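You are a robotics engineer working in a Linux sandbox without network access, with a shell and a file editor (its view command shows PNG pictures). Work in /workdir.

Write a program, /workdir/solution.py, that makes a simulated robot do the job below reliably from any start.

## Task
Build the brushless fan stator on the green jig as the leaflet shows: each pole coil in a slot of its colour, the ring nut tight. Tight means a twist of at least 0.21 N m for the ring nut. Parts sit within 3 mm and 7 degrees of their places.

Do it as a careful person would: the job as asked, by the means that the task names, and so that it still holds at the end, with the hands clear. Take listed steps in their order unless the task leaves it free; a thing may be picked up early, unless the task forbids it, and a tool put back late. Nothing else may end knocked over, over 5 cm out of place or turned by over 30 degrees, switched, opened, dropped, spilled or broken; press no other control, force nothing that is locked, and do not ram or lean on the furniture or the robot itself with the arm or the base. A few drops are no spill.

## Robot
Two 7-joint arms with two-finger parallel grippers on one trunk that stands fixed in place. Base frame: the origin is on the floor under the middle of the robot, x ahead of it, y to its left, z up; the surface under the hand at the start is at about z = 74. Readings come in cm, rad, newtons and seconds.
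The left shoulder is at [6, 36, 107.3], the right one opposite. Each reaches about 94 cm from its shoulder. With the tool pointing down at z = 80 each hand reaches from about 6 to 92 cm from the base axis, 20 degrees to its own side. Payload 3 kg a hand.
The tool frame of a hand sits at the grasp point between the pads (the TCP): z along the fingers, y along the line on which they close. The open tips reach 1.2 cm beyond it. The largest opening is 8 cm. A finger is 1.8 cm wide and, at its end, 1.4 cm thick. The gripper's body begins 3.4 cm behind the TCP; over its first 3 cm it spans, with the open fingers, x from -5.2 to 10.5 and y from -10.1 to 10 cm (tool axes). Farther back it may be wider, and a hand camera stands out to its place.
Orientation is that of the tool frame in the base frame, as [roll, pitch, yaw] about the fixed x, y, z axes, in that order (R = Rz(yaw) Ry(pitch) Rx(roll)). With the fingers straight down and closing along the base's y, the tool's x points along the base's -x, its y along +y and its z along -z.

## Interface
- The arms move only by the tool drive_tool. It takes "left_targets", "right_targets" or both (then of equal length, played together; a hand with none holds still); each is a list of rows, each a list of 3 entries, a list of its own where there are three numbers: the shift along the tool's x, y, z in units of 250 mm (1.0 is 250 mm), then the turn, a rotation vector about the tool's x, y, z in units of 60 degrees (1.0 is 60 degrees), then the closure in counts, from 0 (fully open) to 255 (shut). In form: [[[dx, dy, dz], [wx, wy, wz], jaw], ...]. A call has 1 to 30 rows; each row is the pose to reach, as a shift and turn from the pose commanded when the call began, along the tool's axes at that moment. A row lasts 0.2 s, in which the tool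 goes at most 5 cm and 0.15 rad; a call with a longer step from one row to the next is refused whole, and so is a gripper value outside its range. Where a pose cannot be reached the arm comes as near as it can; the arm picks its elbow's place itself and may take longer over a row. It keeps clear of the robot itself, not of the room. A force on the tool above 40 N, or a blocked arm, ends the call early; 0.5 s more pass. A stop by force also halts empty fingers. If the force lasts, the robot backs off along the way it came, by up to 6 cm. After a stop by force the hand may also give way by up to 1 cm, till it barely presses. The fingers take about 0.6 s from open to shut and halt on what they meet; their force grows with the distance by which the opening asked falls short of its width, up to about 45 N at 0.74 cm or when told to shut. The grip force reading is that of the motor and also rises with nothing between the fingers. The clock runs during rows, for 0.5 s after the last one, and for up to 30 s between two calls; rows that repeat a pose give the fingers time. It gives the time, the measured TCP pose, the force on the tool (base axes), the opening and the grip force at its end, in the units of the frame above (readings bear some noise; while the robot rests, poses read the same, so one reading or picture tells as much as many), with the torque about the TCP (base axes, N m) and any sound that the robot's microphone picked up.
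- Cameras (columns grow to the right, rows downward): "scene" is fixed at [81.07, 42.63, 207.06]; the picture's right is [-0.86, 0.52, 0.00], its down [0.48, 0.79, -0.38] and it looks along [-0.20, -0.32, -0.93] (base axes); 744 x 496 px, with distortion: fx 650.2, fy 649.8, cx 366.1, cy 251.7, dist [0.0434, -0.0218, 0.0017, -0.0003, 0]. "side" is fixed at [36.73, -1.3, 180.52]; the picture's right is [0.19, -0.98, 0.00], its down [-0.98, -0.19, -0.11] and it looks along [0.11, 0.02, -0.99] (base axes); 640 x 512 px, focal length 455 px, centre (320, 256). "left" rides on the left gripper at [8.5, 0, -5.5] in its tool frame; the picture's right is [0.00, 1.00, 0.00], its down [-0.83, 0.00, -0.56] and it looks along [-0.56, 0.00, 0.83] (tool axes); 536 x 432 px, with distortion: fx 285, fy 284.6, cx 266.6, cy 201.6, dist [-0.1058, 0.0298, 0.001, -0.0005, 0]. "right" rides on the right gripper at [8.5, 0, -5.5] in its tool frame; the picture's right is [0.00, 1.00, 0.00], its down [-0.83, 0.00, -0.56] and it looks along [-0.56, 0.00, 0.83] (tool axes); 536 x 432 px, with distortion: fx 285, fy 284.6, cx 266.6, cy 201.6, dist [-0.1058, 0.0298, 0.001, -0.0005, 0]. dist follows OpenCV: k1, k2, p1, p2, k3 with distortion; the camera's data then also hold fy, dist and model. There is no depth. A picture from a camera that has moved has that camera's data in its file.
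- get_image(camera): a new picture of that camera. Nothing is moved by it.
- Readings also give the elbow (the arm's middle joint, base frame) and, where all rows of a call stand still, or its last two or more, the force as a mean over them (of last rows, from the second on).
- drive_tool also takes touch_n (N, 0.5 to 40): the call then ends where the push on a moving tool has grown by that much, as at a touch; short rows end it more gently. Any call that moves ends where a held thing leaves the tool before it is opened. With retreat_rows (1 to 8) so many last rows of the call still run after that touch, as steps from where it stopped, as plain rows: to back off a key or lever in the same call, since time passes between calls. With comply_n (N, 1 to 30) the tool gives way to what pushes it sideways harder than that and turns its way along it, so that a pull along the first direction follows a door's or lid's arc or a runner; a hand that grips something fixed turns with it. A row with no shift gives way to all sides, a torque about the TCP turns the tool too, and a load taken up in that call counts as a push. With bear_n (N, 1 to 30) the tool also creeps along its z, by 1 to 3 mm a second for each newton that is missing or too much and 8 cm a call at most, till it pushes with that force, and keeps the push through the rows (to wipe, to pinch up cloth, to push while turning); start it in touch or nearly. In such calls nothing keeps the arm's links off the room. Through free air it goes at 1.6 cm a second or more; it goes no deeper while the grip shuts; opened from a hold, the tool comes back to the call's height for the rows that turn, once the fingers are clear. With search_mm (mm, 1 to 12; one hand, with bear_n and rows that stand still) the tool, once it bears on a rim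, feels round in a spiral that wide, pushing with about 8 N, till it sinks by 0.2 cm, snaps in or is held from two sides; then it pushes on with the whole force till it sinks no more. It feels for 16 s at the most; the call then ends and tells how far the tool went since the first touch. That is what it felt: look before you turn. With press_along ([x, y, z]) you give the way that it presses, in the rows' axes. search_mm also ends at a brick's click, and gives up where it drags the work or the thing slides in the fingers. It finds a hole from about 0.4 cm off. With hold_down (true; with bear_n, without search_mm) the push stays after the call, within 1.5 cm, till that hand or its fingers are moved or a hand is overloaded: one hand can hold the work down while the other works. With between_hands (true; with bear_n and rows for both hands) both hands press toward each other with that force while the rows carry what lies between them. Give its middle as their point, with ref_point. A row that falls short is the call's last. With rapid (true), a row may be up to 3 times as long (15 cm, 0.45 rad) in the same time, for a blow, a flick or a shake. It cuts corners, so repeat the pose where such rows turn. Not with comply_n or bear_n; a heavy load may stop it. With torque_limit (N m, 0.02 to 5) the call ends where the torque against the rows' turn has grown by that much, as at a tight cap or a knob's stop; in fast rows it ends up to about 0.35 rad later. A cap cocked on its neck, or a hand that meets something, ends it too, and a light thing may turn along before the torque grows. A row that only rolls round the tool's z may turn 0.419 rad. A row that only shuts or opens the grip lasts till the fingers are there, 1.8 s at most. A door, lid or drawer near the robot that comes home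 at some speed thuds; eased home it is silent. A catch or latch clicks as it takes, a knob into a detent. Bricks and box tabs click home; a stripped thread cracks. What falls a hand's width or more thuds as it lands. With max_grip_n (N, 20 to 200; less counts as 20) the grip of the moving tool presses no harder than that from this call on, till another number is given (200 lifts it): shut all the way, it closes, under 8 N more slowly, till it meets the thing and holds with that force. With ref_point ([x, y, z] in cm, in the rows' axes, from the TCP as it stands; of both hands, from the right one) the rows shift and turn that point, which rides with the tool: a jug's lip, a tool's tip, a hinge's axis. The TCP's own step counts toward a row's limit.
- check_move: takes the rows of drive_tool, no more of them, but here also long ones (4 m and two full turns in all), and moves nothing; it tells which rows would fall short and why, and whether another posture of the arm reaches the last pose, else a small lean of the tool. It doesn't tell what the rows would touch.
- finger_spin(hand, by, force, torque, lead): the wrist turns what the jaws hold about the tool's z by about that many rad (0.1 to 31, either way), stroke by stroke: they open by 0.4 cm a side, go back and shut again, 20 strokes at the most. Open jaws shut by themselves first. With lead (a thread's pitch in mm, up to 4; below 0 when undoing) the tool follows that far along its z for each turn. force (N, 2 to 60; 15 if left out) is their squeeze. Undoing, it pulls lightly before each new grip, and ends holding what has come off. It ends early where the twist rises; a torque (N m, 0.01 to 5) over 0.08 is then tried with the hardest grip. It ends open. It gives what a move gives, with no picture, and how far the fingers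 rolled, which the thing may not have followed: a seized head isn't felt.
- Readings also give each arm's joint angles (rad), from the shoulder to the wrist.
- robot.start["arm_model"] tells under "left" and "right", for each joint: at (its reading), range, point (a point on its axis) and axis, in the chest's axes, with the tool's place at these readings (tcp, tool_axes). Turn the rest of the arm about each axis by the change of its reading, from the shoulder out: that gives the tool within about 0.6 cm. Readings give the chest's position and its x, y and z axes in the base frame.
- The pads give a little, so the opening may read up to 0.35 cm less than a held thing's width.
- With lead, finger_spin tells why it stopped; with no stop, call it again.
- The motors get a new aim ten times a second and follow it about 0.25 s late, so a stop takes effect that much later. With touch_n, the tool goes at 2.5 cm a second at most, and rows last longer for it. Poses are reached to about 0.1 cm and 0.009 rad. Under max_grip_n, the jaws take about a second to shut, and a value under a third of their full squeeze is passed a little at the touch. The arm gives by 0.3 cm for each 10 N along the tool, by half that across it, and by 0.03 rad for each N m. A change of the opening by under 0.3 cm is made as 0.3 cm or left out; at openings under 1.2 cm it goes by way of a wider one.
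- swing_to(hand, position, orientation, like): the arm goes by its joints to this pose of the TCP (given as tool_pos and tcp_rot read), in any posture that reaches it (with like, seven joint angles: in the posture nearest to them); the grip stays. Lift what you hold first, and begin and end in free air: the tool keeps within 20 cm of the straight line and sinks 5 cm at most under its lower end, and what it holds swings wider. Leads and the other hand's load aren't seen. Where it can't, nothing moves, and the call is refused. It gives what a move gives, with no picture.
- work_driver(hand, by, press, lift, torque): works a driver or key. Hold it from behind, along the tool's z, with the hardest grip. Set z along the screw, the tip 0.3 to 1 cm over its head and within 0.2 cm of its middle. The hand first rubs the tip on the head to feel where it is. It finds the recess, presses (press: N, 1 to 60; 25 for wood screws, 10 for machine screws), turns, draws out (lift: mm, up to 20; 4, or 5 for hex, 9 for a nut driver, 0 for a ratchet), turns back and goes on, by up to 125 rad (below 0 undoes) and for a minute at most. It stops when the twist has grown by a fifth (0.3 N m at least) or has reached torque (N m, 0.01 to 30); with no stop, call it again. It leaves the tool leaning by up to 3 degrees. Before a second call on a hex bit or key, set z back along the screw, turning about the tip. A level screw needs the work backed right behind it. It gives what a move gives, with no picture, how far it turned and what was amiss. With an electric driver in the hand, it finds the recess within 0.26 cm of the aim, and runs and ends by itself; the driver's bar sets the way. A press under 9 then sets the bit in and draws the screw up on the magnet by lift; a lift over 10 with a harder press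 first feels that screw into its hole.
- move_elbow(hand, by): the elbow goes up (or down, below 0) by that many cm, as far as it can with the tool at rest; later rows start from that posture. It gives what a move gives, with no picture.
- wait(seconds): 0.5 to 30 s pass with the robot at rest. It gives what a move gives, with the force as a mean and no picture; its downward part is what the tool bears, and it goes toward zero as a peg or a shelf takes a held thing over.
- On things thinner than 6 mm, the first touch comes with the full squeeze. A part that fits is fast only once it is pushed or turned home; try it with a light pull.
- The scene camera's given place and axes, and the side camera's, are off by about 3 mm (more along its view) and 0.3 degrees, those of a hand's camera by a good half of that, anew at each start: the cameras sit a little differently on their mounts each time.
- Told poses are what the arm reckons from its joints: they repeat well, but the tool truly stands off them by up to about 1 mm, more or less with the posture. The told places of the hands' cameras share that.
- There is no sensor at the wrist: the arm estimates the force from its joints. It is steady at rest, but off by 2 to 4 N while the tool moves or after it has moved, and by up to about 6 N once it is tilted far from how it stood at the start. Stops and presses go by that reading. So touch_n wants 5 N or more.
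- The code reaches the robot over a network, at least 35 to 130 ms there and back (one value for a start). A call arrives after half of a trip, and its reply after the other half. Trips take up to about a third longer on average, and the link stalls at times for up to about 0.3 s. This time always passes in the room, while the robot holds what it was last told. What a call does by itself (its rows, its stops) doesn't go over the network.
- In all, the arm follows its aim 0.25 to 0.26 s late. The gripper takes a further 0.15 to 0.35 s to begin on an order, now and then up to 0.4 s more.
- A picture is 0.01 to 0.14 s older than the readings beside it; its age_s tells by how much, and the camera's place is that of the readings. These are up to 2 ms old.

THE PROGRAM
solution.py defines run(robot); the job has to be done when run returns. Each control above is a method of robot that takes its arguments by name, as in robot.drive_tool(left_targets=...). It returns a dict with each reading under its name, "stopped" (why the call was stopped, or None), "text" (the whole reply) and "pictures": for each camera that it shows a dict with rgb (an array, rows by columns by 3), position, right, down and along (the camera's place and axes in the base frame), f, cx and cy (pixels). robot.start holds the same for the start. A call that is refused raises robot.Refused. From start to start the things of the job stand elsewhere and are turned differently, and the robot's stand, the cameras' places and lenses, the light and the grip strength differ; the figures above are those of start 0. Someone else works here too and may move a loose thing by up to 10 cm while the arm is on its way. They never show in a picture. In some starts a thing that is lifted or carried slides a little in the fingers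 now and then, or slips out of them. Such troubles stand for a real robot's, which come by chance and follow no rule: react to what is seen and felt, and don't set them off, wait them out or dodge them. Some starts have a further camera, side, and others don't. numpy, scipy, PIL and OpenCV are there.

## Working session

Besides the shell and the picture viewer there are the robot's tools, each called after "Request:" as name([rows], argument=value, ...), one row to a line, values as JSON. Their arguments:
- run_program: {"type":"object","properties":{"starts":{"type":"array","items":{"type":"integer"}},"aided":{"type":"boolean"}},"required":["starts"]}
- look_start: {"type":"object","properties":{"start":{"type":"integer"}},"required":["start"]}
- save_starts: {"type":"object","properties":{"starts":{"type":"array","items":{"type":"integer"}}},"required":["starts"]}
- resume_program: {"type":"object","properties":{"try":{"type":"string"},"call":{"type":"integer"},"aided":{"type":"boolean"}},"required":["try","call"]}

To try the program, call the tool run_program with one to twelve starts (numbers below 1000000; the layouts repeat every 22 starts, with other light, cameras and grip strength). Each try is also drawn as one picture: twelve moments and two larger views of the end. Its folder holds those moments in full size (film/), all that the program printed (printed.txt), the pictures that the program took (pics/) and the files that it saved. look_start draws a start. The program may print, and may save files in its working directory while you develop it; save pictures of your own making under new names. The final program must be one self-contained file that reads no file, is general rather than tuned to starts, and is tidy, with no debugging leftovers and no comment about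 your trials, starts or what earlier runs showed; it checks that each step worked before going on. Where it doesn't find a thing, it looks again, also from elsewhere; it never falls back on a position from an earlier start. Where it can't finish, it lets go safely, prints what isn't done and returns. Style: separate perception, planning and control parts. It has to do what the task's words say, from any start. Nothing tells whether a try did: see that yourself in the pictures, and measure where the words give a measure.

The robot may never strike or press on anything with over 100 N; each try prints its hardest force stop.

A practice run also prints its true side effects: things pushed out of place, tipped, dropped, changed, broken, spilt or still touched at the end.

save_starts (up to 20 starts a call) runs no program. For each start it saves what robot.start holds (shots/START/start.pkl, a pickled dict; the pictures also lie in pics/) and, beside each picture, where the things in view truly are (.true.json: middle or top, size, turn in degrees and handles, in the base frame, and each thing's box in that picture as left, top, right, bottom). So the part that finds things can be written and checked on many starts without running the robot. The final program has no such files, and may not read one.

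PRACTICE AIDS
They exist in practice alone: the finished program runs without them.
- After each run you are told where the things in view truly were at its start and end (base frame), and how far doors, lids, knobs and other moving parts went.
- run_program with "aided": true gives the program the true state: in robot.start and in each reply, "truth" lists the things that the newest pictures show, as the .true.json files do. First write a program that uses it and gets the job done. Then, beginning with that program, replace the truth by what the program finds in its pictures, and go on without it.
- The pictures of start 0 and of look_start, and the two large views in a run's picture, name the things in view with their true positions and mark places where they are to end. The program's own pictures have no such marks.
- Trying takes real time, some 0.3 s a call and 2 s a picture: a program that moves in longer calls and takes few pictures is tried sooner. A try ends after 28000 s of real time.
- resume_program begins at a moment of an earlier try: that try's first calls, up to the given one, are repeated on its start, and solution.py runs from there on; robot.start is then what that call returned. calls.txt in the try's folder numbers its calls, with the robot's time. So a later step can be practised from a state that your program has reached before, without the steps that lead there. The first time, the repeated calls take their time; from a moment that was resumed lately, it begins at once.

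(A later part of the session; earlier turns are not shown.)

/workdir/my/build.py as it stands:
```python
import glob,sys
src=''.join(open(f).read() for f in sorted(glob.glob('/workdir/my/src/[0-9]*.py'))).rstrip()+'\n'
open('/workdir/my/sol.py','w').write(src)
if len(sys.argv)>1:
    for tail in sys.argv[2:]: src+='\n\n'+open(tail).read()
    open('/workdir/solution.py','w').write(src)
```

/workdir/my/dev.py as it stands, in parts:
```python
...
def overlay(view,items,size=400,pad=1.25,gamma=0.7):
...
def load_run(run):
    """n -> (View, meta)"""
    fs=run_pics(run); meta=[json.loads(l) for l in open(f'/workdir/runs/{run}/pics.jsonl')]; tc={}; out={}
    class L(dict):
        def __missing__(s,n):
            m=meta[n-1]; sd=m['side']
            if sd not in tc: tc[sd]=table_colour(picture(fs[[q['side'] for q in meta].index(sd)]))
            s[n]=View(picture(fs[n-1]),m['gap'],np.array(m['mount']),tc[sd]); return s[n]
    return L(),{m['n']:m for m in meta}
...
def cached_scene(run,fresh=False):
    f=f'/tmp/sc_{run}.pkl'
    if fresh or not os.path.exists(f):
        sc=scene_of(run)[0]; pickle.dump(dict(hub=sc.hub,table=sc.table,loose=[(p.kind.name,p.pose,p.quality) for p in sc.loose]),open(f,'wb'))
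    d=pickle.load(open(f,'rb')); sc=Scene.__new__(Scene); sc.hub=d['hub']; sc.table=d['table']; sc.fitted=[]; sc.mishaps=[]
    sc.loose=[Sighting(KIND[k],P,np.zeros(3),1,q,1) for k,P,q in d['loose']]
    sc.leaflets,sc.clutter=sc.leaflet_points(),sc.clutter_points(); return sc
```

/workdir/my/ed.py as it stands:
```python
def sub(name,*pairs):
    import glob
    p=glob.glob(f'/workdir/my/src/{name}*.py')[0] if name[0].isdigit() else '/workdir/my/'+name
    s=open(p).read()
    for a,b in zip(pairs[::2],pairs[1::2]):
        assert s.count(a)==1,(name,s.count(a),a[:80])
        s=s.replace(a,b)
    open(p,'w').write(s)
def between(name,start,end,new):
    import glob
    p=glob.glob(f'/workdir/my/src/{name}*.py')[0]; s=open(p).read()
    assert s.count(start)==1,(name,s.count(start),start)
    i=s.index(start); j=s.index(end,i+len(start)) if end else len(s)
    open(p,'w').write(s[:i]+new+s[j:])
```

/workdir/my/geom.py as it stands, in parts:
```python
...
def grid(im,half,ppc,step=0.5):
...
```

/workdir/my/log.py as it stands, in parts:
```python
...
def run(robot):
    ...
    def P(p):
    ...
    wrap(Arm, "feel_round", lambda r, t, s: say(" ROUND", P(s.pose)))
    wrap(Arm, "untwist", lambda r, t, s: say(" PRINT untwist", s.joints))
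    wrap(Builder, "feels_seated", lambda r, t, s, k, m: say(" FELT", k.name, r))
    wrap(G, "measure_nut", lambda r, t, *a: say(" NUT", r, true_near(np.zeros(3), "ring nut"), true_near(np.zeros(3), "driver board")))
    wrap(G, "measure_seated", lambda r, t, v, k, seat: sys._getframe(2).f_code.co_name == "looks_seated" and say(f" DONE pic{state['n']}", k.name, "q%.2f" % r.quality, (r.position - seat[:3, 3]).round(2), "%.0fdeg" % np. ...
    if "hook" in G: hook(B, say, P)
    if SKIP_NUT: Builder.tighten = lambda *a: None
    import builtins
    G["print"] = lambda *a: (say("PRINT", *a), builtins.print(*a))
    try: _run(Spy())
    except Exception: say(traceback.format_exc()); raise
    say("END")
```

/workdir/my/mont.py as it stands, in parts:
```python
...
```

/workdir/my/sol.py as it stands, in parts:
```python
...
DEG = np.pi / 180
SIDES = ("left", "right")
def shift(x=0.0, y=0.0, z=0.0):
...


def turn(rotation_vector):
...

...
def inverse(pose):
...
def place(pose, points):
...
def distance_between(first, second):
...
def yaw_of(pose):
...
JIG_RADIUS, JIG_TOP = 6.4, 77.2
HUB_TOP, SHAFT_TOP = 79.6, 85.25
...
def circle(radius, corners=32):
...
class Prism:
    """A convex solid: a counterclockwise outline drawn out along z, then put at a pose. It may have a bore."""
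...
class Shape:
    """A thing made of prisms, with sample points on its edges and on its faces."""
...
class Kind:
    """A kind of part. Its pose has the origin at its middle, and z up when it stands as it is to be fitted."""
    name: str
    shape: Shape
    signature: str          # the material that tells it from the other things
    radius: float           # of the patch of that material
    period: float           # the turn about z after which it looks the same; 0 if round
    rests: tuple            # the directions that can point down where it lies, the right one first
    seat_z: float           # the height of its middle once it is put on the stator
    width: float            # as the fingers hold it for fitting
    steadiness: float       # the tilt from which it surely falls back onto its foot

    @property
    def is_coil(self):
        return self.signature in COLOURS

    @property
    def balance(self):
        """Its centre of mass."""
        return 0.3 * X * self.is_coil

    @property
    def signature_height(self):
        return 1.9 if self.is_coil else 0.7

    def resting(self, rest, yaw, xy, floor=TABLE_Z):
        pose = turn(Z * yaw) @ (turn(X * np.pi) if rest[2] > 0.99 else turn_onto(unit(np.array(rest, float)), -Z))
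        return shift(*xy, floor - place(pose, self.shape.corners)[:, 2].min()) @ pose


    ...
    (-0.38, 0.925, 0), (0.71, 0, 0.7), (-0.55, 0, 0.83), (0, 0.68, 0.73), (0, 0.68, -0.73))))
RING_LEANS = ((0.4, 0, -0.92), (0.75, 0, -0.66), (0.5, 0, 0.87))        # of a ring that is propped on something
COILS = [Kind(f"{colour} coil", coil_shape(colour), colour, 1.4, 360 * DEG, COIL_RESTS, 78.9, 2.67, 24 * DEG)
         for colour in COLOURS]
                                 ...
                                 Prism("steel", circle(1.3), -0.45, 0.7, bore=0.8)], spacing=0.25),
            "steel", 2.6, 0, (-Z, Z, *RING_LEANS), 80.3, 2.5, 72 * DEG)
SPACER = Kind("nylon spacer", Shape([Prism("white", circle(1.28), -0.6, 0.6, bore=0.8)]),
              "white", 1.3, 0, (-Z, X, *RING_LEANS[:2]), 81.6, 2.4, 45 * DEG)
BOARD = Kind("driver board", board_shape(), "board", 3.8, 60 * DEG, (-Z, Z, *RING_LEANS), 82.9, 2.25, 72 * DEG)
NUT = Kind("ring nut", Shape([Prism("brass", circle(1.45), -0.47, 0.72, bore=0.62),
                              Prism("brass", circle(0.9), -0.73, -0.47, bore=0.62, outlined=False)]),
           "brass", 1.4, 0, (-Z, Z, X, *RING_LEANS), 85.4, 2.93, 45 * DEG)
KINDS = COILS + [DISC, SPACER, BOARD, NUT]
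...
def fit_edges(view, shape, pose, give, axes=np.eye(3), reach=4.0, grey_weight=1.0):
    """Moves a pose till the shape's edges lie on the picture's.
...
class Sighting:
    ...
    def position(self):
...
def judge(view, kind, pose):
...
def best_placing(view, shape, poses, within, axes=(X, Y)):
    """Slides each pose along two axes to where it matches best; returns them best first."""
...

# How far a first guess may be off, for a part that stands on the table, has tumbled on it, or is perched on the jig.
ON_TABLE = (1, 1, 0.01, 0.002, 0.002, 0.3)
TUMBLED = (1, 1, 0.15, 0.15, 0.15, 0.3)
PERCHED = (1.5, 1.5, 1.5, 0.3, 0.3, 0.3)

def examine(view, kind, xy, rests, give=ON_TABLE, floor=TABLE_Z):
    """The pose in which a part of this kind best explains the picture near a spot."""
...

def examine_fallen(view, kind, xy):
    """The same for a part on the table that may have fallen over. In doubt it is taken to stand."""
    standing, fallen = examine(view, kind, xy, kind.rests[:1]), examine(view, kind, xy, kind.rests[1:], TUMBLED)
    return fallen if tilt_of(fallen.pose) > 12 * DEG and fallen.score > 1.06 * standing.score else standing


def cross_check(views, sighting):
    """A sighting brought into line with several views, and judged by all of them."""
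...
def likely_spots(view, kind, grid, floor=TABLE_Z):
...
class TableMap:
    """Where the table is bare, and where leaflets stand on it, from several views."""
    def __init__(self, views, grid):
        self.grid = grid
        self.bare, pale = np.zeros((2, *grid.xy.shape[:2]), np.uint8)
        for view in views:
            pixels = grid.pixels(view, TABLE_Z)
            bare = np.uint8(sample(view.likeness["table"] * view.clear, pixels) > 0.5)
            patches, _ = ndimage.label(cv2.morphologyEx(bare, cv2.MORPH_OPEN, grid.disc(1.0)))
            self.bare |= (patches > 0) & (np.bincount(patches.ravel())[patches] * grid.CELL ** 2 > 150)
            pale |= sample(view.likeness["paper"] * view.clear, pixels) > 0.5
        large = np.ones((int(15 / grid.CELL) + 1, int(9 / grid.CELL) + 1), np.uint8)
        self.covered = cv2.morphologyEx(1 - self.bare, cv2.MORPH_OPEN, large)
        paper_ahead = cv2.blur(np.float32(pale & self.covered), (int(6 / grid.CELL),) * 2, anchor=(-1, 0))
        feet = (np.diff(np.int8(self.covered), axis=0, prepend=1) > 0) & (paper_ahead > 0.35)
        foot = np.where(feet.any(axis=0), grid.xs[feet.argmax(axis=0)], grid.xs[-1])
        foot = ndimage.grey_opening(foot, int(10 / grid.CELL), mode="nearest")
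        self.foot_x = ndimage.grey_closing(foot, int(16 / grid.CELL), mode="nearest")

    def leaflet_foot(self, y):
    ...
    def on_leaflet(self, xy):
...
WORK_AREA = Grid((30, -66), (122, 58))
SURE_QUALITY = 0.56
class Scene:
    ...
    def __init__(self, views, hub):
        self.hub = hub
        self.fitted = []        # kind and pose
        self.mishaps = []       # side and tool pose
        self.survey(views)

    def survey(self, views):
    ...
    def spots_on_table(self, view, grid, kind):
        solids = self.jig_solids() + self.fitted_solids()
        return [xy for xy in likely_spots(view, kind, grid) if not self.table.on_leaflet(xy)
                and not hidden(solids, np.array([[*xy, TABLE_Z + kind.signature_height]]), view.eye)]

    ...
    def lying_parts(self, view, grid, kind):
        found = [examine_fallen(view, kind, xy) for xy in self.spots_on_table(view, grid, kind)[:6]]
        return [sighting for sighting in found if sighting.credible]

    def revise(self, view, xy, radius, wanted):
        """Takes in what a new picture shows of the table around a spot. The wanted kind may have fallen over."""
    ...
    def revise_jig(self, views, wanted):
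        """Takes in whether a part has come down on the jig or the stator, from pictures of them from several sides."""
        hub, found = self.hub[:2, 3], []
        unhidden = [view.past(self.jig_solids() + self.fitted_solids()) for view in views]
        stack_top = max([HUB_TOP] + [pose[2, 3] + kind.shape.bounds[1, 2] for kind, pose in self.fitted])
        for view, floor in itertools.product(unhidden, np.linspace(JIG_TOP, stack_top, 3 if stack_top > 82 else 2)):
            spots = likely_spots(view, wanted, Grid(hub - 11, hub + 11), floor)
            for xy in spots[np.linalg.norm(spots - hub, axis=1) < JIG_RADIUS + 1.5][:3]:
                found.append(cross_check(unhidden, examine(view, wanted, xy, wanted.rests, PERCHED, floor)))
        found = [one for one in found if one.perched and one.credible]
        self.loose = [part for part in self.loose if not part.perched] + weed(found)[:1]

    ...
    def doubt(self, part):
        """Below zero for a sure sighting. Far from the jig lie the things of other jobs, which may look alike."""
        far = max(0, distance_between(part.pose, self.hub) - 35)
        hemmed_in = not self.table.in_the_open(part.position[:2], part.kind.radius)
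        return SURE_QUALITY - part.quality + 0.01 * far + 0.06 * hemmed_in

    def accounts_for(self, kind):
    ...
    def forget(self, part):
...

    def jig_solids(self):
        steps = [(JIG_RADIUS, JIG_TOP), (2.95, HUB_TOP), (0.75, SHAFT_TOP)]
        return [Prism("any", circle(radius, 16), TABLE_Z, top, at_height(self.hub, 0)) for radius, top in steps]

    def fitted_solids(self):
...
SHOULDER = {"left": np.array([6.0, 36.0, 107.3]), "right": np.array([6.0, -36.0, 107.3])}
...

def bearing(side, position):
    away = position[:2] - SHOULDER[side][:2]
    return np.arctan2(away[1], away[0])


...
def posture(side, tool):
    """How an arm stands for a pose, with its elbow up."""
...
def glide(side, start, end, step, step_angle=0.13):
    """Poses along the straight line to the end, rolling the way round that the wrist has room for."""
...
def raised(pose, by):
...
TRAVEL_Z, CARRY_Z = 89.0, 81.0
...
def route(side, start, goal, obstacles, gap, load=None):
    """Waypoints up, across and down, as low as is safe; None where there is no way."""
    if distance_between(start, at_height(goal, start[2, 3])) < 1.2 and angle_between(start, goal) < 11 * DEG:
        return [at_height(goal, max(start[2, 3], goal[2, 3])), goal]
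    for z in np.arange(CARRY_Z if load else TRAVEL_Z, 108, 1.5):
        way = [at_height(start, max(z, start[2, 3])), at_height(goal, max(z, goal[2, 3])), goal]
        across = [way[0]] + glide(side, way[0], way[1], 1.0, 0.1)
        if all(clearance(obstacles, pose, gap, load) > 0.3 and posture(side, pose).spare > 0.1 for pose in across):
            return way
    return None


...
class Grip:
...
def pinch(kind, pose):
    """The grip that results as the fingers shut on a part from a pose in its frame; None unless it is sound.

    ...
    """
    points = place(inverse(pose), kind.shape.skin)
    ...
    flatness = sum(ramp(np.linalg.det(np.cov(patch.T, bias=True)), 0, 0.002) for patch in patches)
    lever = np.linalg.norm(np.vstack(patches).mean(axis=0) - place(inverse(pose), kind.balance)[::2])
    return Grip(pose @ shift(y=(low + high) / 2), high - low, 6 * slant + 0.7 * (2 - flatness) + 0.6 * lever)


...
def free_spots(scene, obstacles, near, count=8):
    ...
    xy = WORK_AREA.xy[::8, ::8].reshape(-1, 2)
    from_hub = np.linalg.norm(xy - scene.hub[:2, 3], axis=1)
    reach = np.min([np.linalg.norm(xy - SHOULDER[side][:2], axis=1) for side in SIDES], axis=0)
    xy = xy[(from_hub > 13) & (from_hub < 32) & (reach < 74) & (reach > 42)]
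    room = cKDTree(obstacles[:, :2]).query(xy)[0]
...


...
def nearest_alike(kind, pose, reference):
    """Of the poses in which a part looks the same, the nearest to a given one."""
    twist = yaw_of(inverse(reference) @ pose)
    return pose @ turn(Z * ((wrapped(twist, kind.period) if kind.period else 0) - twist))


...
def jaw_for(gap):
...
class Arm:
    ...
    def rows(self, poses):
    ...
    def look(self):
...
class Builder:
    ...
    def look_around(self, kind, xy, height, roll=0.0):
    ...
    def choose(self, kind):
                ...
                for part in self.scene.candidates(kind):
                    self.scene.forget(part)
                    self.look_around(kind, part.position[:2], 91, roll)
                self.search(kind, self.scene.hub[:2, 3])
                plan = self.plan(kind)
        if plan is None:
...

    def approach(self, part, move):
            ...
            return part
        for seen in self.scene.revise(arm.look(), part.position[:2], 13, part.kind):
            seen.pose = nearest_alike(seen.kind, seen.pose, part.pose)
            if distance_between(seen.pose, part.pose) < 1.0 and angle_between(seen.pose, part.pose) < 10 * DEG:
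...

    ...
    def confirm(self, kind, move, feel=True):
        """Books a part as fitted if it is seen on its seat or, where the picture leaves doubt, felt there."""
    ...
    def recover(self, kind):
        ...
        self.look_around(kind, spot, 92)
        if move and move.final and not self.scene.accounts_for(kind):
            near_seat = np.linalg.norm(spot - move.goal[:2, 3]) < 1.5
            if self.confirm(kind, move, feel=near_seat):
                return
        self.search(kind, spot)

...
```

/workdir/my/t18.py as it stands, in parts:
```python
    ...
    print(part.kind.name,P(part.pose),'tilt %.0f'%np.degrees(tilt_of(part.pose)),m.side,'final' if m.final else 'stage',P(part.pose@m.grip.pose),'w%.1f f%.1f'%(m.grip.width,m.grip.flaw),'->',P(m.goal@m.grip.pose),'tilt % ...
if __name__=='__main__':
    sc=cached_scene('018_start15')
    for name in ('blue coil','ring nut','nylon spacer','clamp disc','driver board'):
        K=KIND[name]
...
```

View /workdir/my/a.png

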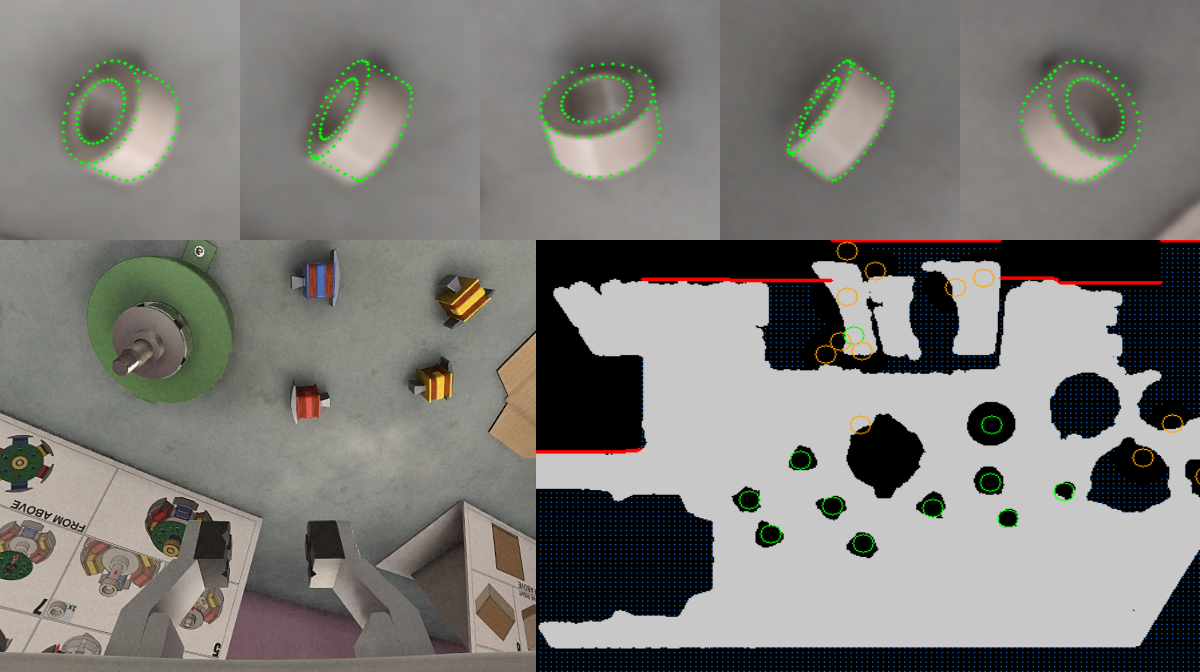

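```bash
cd /workdir/my; cat > p4.py <<'E'
from ed import *
sub('35','''            self.bare |= (patches > 0) & (np.bincount(patches.ravel())[patches] * grid.CELL ** 2 > 150)
''','''            areas = np.bincount(patches.ravel(), weights=patches.ravel() > 0)
            self.bare |= areas[patches] > 0.25 * areas.max()        # not the blank fields of a leaflet
''')
E
cat > t23.py <<'E'
from dev import *
from multiprocessing import Pool
def one(d):
    run=os.path.basename(d)
    try: V,M=load_run(run)
    except Exception as e: return None
    vs=[V[n] for n in range(1,5)]; tm=TableMap(vs,WORK_AREA)
    L={round(t['centre'][1]/8):t for n in range(1,5) for t in M[n]['truth'] if t['name']=='leaflet'}
    s=run
    for t in L.values():
        ys=np.arange(t['centre'][1]-20,min(t['centre'][1]+20,50)); e=tm.leaflet_foot(ys)-(t['centre'][0]-9.65)
        s+=' | foot %.0f err %.1f..%.1f miss %d'%(t['centre'][0]-9.65,e.min(),np.percentile(e,80),(e>3).sum())
    im=cv2.cvtColor(tm.bare*200,cv2.COLOR_GRAY2BGR)
    for y,x in zip(WORK_AREA.ys,tm.foot_x): cv2.circle(im,(int((y+66)*4),int((x-30)*4)),2,(0,0,255),-1)
    im=cv2.resize(im[::-1,::-1],(198,147),interpolation=cv2.INTER_AREA); cv2.putText(im,run[1:],(2,144),0,.4,(0,255,255))
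    return s,im
if __name__=='__main__':
    ds=[d for d in sorted(glob.glob('/workdir/runs/0*')) if os.path.exists(d+'/pics.jsonl') and len(open(d+'/pics.jsonl').readlines())>8 and (len(sys.argv)<2 or os.path.basename(d)>=sys.argv[1])]
    R=[r for r in Pool(4).map(one,ds) if r]
    for s,_ in R: print(s)
    ims=[im for _,im in R]; ims+=[ims[0]*0]*(-len(ims)%7)
    cv2.imwrite('a.png',np.vstack([np.hstack(ims[i:i+7]) for i in range(0,len(ims),7)]))
E
python3 p4.py; python3 build.py; nproc; python3 t23.py
```

```text
2
009_start0 | foot 84 err -0.2..0.8 miss 0
010_start1
010_start2 | foot 84 err -0.1..0.4 miss 0 | foot 67 err 0.1..0.1 miss 0
010_start3 | foot 84 err -0.4..0.1 miss 0
011_start11 | foot 72 err -0.7..-0.7 miss 0
011_start17 | foot 84 err 0.2..0.5 miss 0 | foot 67 err 0.1..0.1 miss 0
011_start4 | foot 83 err -0.3..0.5 miss 0
011_start5
011_start6 | foot 85 err -0.2..0.2 miss 0 | foot 67 err 0.1..0.1 miss 0
011_start7
013_start17 | foot 84 err 0.2..0.5 miss 0 | foot 67 err 0.3..0.3 miss 0
013_start5
013_start8 | foot 84 err 0.1..0.1 miss 0
013_start9 | foot 85 err -0.0..-0.0 miss 0 | foot 67 err -0.4..-0.2 miss 0
017_start10
017_start12 | foot 84 err -0.8..0.5 miss 0
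017_start13 | foot 85 err -0.4..-0.1 miss 0 | foot 67 err -0.2..-0.2 miss 0
017_start14 | foot 84 err -0.0..0.2 miss 0
017_start15
017_start8
018_start15
018_start5
019_start16 | foot 83 err -0.8..0.5 miss 0 | foot 67 err -0.2..-0.2 miss 0
019_start18 | foot 90 err -0.4..-0.1 miss 0
019_start19 | foot 84 err 0.1..0.6 miss 0
021_start16 | foot 83 err -0.8..0.5 miss 0 | foot 67 err -0.2..-0.2 miss 0
021_start18 | foot 90 err -0.4..-0.1 miss 0
021_start20
021_start21
```

View /workdir/my/a.png

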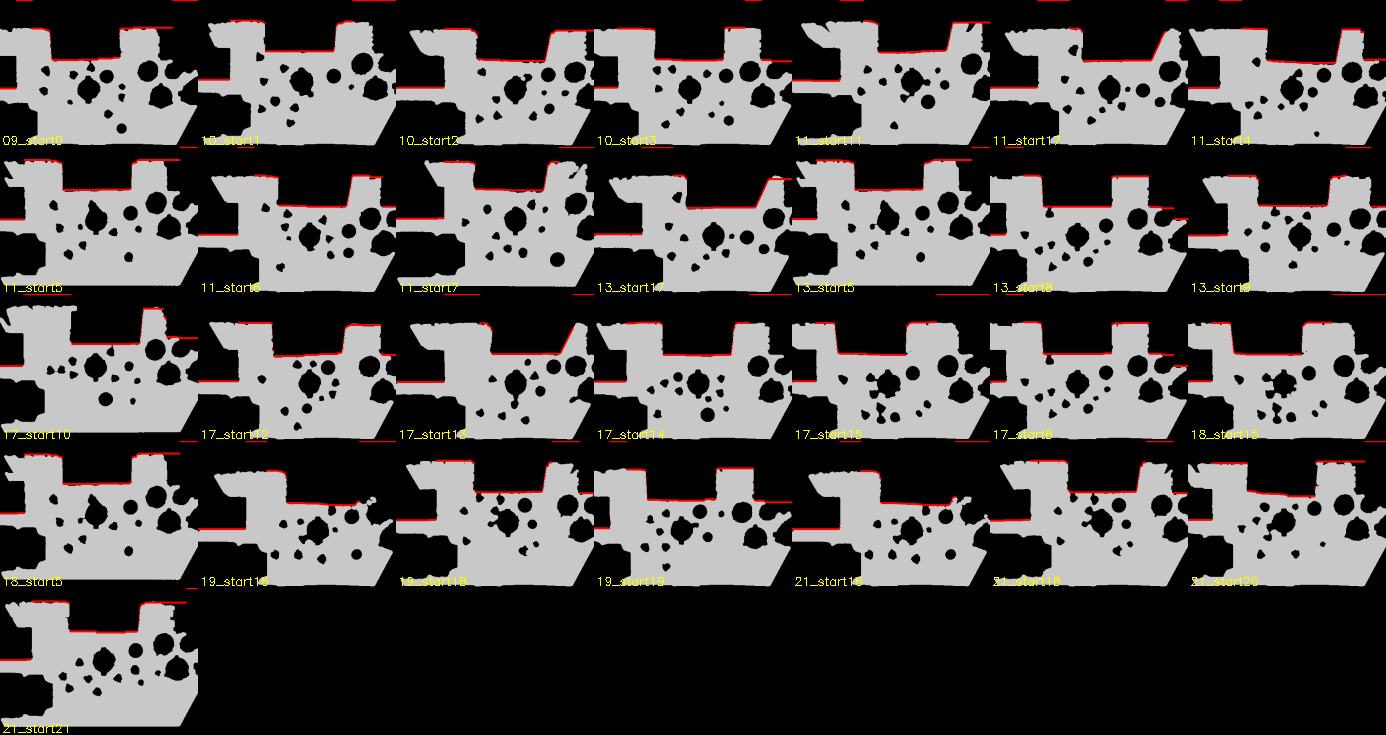

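```bash
cd /workdir/my; cat > t24.py <<'E'
from t18 import *
K2=replace(NUT,shape=Shape([Prism("brass", circle(1.45), -0.47, 0.72, bore=0.62),Prism("brass", circle(0.9), -0.73, -0.47, bore=0.62)],spacing=.2))
ims=[]
for run,ns in (('021_start20',(41,42,43,44,46,47,48,58,59,60)),('019_start19',range(62,70))):
  V,M=load_run(run)
  for n in ns:
    t=[t for t in M[n]['truth'] if t['name']=='ring nut']
    if not t or t[0]['centre'][2]>76: continue
    t=t[0]; xy=np.array(t['centre'][:2]); v=V[n]; s=f"{run} {n} t{t['tilt']} y{t['yaw']}"
    for K in (NUT,K2):
        if t['tilt']==90:
            a=examine(v,K,xy,[X]); b=judge(v,K,fit_edges(v,K.shape,a.pose@shift(z=.25)@turn(X*np.pi),ON_TABLE,reach=2)); s+=' | %.0f: %.2f vs %.2f'%(np.degrees(np.arctan2(*a.pose[1::-1,2])),a.quality,b.quality)
        else:
            a,b=examine(v,K,xy,[-Z]),examine(v,K,xy,[Z]); s+=' | up %.2f down %.2f'%(a.quality,b.quality)
    print(s); im=overlay(v,[(K.shape,a.pose)],size=170,pad=1.5); ims.append(overlay(v,[(Shape([Prism('any',circle(1.45,4),-.7,.7)],spacing=1.3),a.pose)],size=170,pad=1.1))
ims+=[ims[0]*0]*(-len(ims)%8)
cv2.imwrite('a.png',np.vstack([np.hstack(ims[i:i+8]) for i in range(0,len(ims),8)]))
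E
python3 t24.py 2>&1 | tail -20
```

```text
021_start20 41 t90 y16.0 | 106: 0.85 vs 0.85 | -62: 0.79 vs 0.84
021_start20 42 t90 y16.0 | 106: 0.78 vs 0.85 | -74: 0.67 vs 0.78
021_start20 43 t90 y15.0 | -75: 0.87 vs 0.83 | -75: 0.86 vs 0.74
021_start20 44 t90 y15.0 | 106: 0.77 vs 0.85 | -75: 0.68 vs 0.78
021_start20 46 t90 y22.0 | 111: 0.79 vs 0.85 | -70: 0.68 vs 0.79
021_start20 47 t180 y47.0 | up 0.90 down 0.90 | up 0.90 down 0.71
021_start20 48 t180 y47.0 | up 0.93 down 0.96 | up 0.93 down 0.69
021_start20 58 t0 y-118.0 | up 0.88 down 0.86 | up 0.88 down 0.61
021_start20 59 t0 y-118.0 | up 0.96 down 0.95 | up 0.96 down 0.62
021_start20 60 t0 y-151.0 | up 0.96 down 0.96 | up 0.96 down 0.60
019_start19 62 t90 y-26.0 | -108: 0.77 vs 0.76 | 72: 0.74 vs 0.77
019_start19 63 t90 y-26.0 | -115: 0.88 vs 0.88 | -115: 0.88 vs 0.58
019_start19 64 t90 y36.0 | -54: 0.83 vs 0.88 | 126: 0.87 vs 0.69
019_start19 65 t90 y36.0 | 126: 0.84 vs 0.83 | -51: 0.62 vs 0.83
019_start19 66 t90 y36.0 | 126: 0.86 vs 0.84 | 126: 0.86 vs 0.59
019_start19 67 t180 y147.0 | up 0.86 down 0.85 | up 0.86 down 0.66
019_start19 68 t180 y147.0 | up 0.88 down 0.91 | up 0.88 down 0.73
```

View /workdir/my/a.png

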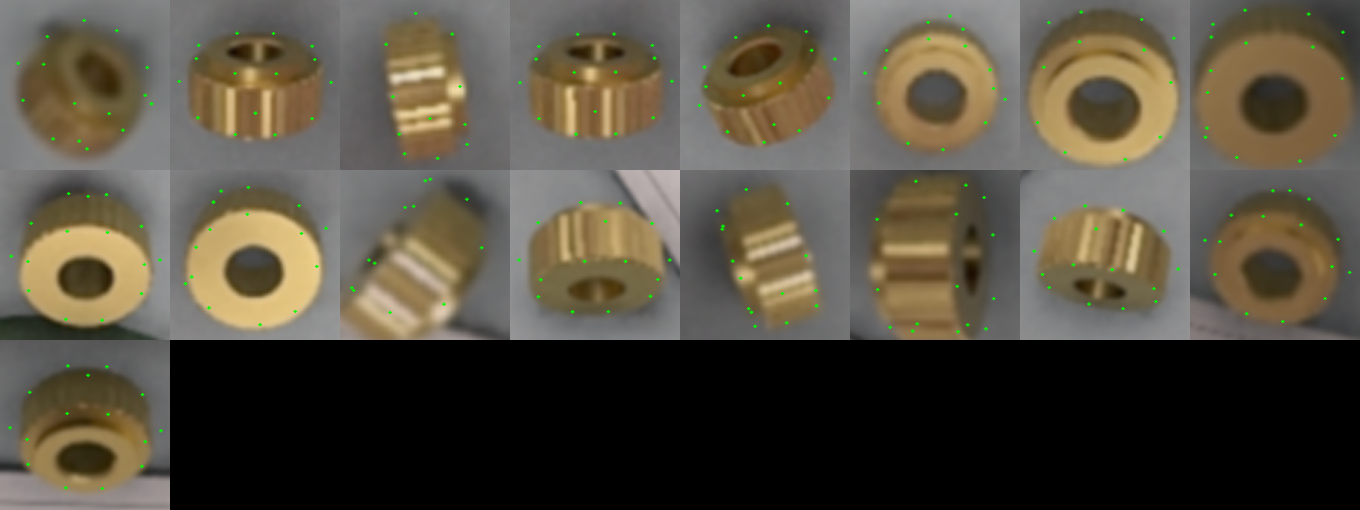

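```bash
cd /workdir/my; cat > t25.py <<'E'
from t18 import *
def mk(zb,r,bore=.62): return replace(NUT,shape=Shape([Prism("brass", circle(1.45), zb, 0.72, bore=0.62),Prism("brass", circle(r+.05), -0.7, zb, bore=0.62,outlined=False),Prism("brass", circle(r), -0.73, -0.72, bore=bore)],spacing=.2))
cases=[]
for run,ns in (('021_start20',(41,42,43,44,46,47,48,58,59,60)),('019_start19',range(62,70))):
  V,M=load_run(run)
  for n in ns:
    t=[t for t in M[n]['truth'] if t['name']=='ring nut']
    if t and t[0]['centre'][2]<76: cases.append((V[n],t[0]))
for zb,r in ((-.47,1.0),(-.35,1.0),(-.35,1.1),(-.27,1.05),(-.35,.92)):
    K=mk(zb,r); s=''
    for v,t in cases:
        xy=np.array(t['centre'][:2])
        if t['tilt']==90:
            ax=(t['yaw']-90)*DEG; c=[K.resting(X,y*DEG,xy) for y in range(0,360,15)]
            f=lambda sg:max((judge(v,K,fit_edges(v,K.shape,p,ON_TABLE,reach=3)) for p in best_placing(v,K.shape,[p for p in c if sg*np.cos(np.arctan2(*p[1::-1,2])-ax)>.95],.6)),key=lambda s:s.score)
            a,b=f(1),f(-1)
        else: a,b=examine(v,K,xy,[-Z]),examine(v,K,xy,[Z])
        s+=' %d:%.0f/%.0f'%(t['tilt']/90,a.score*10,b.score*10)
    print(zb,r,s)
E
python3 t25.py 2>&1 | tail -20
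```

```text
-0.47 1.0  1:96/72 1:82/68 1:81/66 1:82/67 1:84/64 2:74/83 2:78/89 0:74/65 0:80/78 0:80/72 1:71/69 1:70/72 1:65/85 1:62/73 1:69/73 2:73/78 2:73/91
-0.35 1.0  1:96/70 1:76/64 1:92/63 1:76/63 1:76/61 2:73/85 2:76/80 0:72/70 0:78/80 0:78/71 1:70/64 1:69/67 1:60/84 1:60/72 1:61/70 2:70/80 2:68/85
-0.35 1.1  1:85/70 1:77/66 1:90/61 1:78/65 1:81/61 2:73/77 2:76/91 0:72/65 0:78/67 0:78/61 1:69/64 1:70/63 1:59/84 1:62/73 1:58/73 2:70/85 2:68/93
-0.27 1.05  1:89/69 1:73/62 1:80/60 1:72/61 1:74/59 2:73/81 2:76/80 0:72/69 0:76/73 0:77/70 1:68/62 1:67/63 1:59/79 1:61/70 1:57/70 2:70/81 2:66/88
-0.35 0.92  1:95/70 1:72/63 1:93/64 1:73/64 1:73/61 2:73/86 2:76/73 0:72/77 0:78/78 0:78/74 1:71/63 1:69/68 1:59/85 1:56/69 1:63/69 2:70/81 2:68/83
```

```bash
cd /workdir/my; cat > p5.py <<'E'
from ed import *
sub('20','''    rests: tuple            # the directions that can point down where it lies, the right one first
''','''    rests: tuple            # the directions that can point down where it lies, the right one first
    leans: tuple            # more of them, for where it is propped on something
''','''RING_LEANS = ((0.4, 0, -0.92), (0.75, 0, -0.66), (0.5, 0, 0.87))        # of a ring that is propped on something
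''','''RING_LEANS = ((0.4, 0, -0.92), (0.75, 0, -0.66), (0.5, 0, 0.87))
''','COIL_RESTS, 78.9','COIL_RESTS, (), 78.9','2.6, 0, (-Z, Z, *RING_LEANS),','2.6, 0, (-Z, Z), RING_LEANS,','(-Z, X, *RING_LEANS[:2]),','(-Z, X), RING_LEANS[:2],',
'60 * DEG, (-Z, Z, *RING_LEANS),','60 * DEG, (-Z, Z), RING_LEANS,','(-Z, Z, X, *RING_LEANS),','(-Z, Z, X), RING_LEANS,',
'''circle(1.45), -0.47, 0.72, bore=0.62),
                              Prism("brass", circle(0.9), -0.73, -0.47, bore=0.62, outlined=False)]),''','''circle(1.45), -0.35, 0.72, bore=0.62),
                              Prism("brass", circle(1.15), -0.7, -0.35, bore=0.62, outlined=False),
                              Prism("brass", circle(1.1), -0.73, -0.72, bore=0.62)]),''')
sub('35','''# How far a first guess may be off, for a part that stands on the table, has tumbled on it, or is perched on the jig.
''','''# How far a first guess may be off, for a part that stands on the table, has tumbled, leans on the jig or lies on it.
''','''TUMBLED = (1, 1, 0.15, 0.15, 0.15, 0.3)
''','''TUMBLED = (1, 1, 0.08, 0.02, 0.02, 0.3)
PROPPED = (1, 1, 0.15, 0.15, 0.15, 0.3)
''','''def examine_fallen(view, kind, xy):
    """The same for a part on the table that may have fallen over. In doubt it is taken to stand."""
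    standing, fallen = examine(view, kind, xy, kind.rests[:1]), examine(view, kind, xy, kind.rests[1:], TUMBLED)
''','''def examine_fallen(view, kind, xy, by_the_jig):
    """The same for a part on the table that may have fallen over. In doubt it is taken to stand."""
    rests, give = (kind.rests[1:] + kind.leans, PROPPED) if by_the_jig else (kind.rests[1:], TUMBLED)
    standing, fallen = examine(view, kind, xy, kind.rests[:1]), examine(view, kind, xy, rests, give)
''')
sub('40','''        self.mishaps = []       # side and tool pose
''','''        self.mishaps = []       # side and tool pose
        self.letdowns = []      # sightings that led to nothing
''','''        solids = self.jig_solids() + self.fitted_solids()
        return [xy for xy in likely_spots(view, kind, grid) if not self.table.on_leaflet(xy)
''','''        solids = self.jig_solids(shaft=1.5) + self.fitted_solids()
        return [xy for xy in likely_spots(view, kind, grid) if from_shoulder(xy) < 93 and not self.table.on_leaflet(xy)
''','''        found = [examine_fallen(view, kind, xy) for xy in self.spots_on_table(view, grid, kind)[:6]]
''','''        found = [examine_fallen(view, kind, xy, np.linalg.norm(xy - self.hub[:2, 3]) < JIG_RADIUS + kind.radius + 1.5)
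                 for xy in self.spots_on_table(view, grid, kind)[:6]]
''','''                found.append(cross_check(unhidden, examine(view, wanted, xy, wanted.rests, PERCHED, floor)))
''','''                seen = examine(view, wanted, xy, wanted.rests + wanted.leans, PERCHED, floor)
                found.append(cross_check(unhidden, seen))
''','''        return SURE_QUALITY - part.quality + 0.01 * far + 0.06 * hemmed_in
''','''        letdowns = sum(old.kind is part.kind and distance_between(old.pose, part.pose) < 3 for old in self.letdowns)
        return SURE_QUALITY - part.quality + 0.01 * far + 0.06 * hemmed_in + 0.15 * letdowns
''','''    def jig_solids(self):
        steps = [(JIG_RADIUS, JIG_TOP), (2.95, HUB_TOP), (0.75, SHAFT_TOP)]
''','''    def jig_solids(self, shaft=0.75):
        steps = [(JIG_RADIUS, JIG_TOP), (2.95, HUB_TOP), (shaft, SHAFT_TOP)]
''')
sub('50','''def bearing(side''','''def from_shoulder(xy):
    """The level distance of a spot, or of each in an array, from the nearer shoulder."""
    return np.min([np.linalg.norm(xy - SHOULDER[side][:2], axis=-1) for side in SIDES], axis=0)


def bearing(side''')
sub('60','''    from_hub = np.linalg.norm(xy - scene.hub[:2, 3], axis=1)
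    reach = np.min([np.linalg.norm(xy - SHOULDER[side][:2], axis=1) for side in SIDES], axis=0)
''','''    from_hub, reach = np.linalg.norm(xy - scene.hub[:2, 3], axis=1), from_shoulder(xy)
''','''    for z in np.arange(CARRY_Z if load else TRAVEL_Z, 108, 1.5):
''','''    spare = min(0.1, posture(side, start).spare - 0.1)
    for z in np.arange(CARRY_Z if load else TRAVEL_Z, 108, 1.5):
''','posture(side, pose).spare > 0.1 for pose in across','posture(side, pose).spare > spare for pose in across',
'''    twist = yaw_of(inverse(reference) @ pose)
''','''    if kind is SPACER and pose[:3, 2] @ reference[:3, 2] < 0:
        pose = pose @ turn(X * np.pi)
    twist = yaw_of(inverse(reference) @ pose)
''','''    lever = np.linalg.norm(np.vstack(patches).mean(axis=0) - place(inverse(pose), kind.balance)[::2])
    return Grip(pose @ shift(y=(low + high) / 2), high - low, 6 * slant + 0.7 * (2 - flatness) + 0.6 * lever)
''','''    contact = np.vstack(patches).mean(axis=0)
    lever = np.linalg.norm(contact - place(inverse(pose), kind.balance)[::2])
    off_centre = max(0, np.abs(contact - (0, 0.25)).max() - 0.45)
    flaw = 6 * slant + 0.7 * (2 - flatness) + 0.6 * lever + 8 * off_centre
    return Grip(pose @ shift(y=(low + high) / 2), high - low, flaw)
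''')
sub('80','''                    self.scene.forget(part)
                    self.look_around(kind, part.position[:2], 91, roll)
''','''                    self.scene.forget(part)
                    self.scene.letdowns.append(part)
                    self.look_around(kind, part.position[:2], 91, roll)
''','''        for seen in self.scene.revise(arm.look(), part.position[:2], 13, part.kind):
''','''        sightings = self.scene.revise(arm.look(), part.position[:2], 13, part.kind)
        if all(distance_between(seen.pose, part.pose) > 3 for seen in sightings):
            self.scene.letdowns.append(part)
        for seen in sightings:
''','''        if move and move.final and not self.scene.accounts_for(kind):
            near_seat = np.linalg.norm(spot - move.goal[:2, 3]) < 1.5
            if self.confirm(kind, move, feel=near_seat):
                return
''','''        if move and move.final:
            near_seat = np.linalg.norm(spot - move.goal[:2, 3]) < 1.5
            if self.confirm(kind, move, feel=near_seat and not self.scene.accounts_for(kind)):
                return
''')
sub('log.py','''    G["print"] = lambda *a: (say("PRINT", *a), builtins.print(*a))''','''    G["print"] = lambda *a: (say("PRINT", *a, *([P(B[0].arm.pose), B[0].arm.joints] if "short" in a[0] or "way" in a[0] else [])), builtins.print(*a))''')
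sub('dev.py','sc.mishaps=[]','sc.mishaps=[]; sc.letdowns=[]')
E
python3 p5.py; cat > e22.py <<'E'
def run(robot):
    out=open("log.txt","w")
    def say(*a): out.write(" ".join(str(x) for x in a)+"\n"); out.flush()
    b = Builder(robot); arm=b.arm
    say(robot.start["text"]); arm.jaw=jaw_for(arm.gap+1.4)
    say(robot.drive_tool(right_targets=arm.rows([arm.pose]*2))["text"][:0])
    t=raised(arm.pose,91-arm.pose[2,3]); say(robot.check_move(right_targets=arm.rows([t]))["text"])
    say(robot.drive_tool(right_targets=arm.rows(glide("right",arm.pose,t,2)+[t]*2))["text"])
E
python3 build.py run e22.py; (python3 t21.py; python3 t18.py 2>/dev/null) > /tmp/t21.txt 2>&1 &
```

```text
(no output)
```

Request:
resume_program(try="021_start20", call=284)

```text
start 20: the program ran to its end; ended at 613 s after 3 calls; force stops 0; side effects: none; picture: runs/022_start20/film.png
truly, at the start (base frame, cm): red pole coil middle [51.0, -8.9, 75.5], turned -124.0 degrees; yellow pole coil middle [67.6, 6.6, 75.5], turned -6.0 degrees; blue pole coil middle [66.5, 24.2, 75.5], turned 1.0 degrees; red pole coil middle [61.3, 8.3, 75.5], turned -90.0 degrees; yellow pole coil middle [71.8, 15.5, 75.5], turned -111.0 degrees; blue pole coil middle [50.7, 12.8, 75.5], turned -163.0 degrees; clamp disc middle [80.2, 10.2, 74.7], turned -14.0 degrees; nylon spacer middle [57.2, -26.2, 74.6], turned -6.0 degrees; driver board middle [79.4, -20.9, 74.7], turned -106.0 degrees; ring nut middle [80.4, -9.0, 74.7], turned -72.0 degrees; spares box lid flap middle [49.7, 31.9, 74.1], turned to 0.0 degrees (shut 90.0, open 0.0); top cover middle [66.9, -47.5, 76.0], turned -90.0 degrees; spares box left lid wing middle [60.3, 41.2, 74.1], turned to 0.0 degrees (shut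 90.0, open 0.0); spares box lid middle [49.7, 41.5, 74.1], turned to 0.0 degrees (shut 90.0, open 0.0); stator hub middle [70.7, -2.0, 80.0], turned -90.0 degrees; rotor ring middle [81.7, -39.5, 74.8], turned -90.0 degrees
truly, at the end (base frame, cm): red pole coil middle [51.0, -8.9, 75.5], turned -124.0 degrees; yellow pole coil middle [67.6, 6.6, 75.5], turned -6.0 degrees; blue pole coil middle [66.5, 24.2, 75.5], turned 1.0 degrees; red pole coil middle [61.3, 8.3, 75.5], turned -90.0 degrees; yellow pole coil middle [71.8, 15.5, 75.5], turned -111.0 degrees; blue pole coil middle [50.7, 12.8, 75.5], turned -163.0 degrees; clamp disc middle [70.7, -2.1, 80.3], turned -12.0 degrees; nylon spacer middle [70.7, -2.1, 81.6], turned -12.0 degrees; driver board middle [70.7, -2.1, 82.9], turned -34.0 degrees; ring nut middle [70.7, -2.1, 85.4], turned -157.0 degrees; stator hub middle [70.7, -2.1, 80.0], turned -90.0 degrees; leaflet middle [97.9, -0.7, 87.3], turned -95.0 degrees; leaflet middle [81.6, 64.0, 87.3], turned -90.0 degrees; spares box left back ear middle [61.3, 51.6, 74.1], turned to 0.0 degrees (shut 90.0, open 0.0); spares box left side middle [61.3, 62.2, 74.1], turned to 0.0 degrees (shut 90.0, open 0.0); spares box left lid wing middle [60.3, 41.2, 74.1], turned to 0.0 degrees (shut 90.0, open 0.0)
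truly, parts that move: spares box lid flap turns from 90 (shut) to 0 (open) degrees: 0 at the start, 0 to 0 on the way, 0 at the end; spares box left lid wing turns from 90 (shut) to 0 (open) degrees: 0 at the start, 0 to 0 on the way, 0 at the end; spares box lid turns from 90 (shut) to 0 (open) degrees: 0 at the start, 0 to 0 on the way, 0 at the end; spares box right lid wing turns from 90 (shut) to 0 (open) degrees: 0 at the start, 0 to 0 on the way, 0 at the end; spares box left back ear turns from 90 (shut) to 0 (open) degrees: 0 at the start, 0 to 0 on the way, 0 at the end; spares box left side turns from 90 (shut) to 0 (open) degrees: 0 at the start, 0 to 0 on the way, 0 at the end
```

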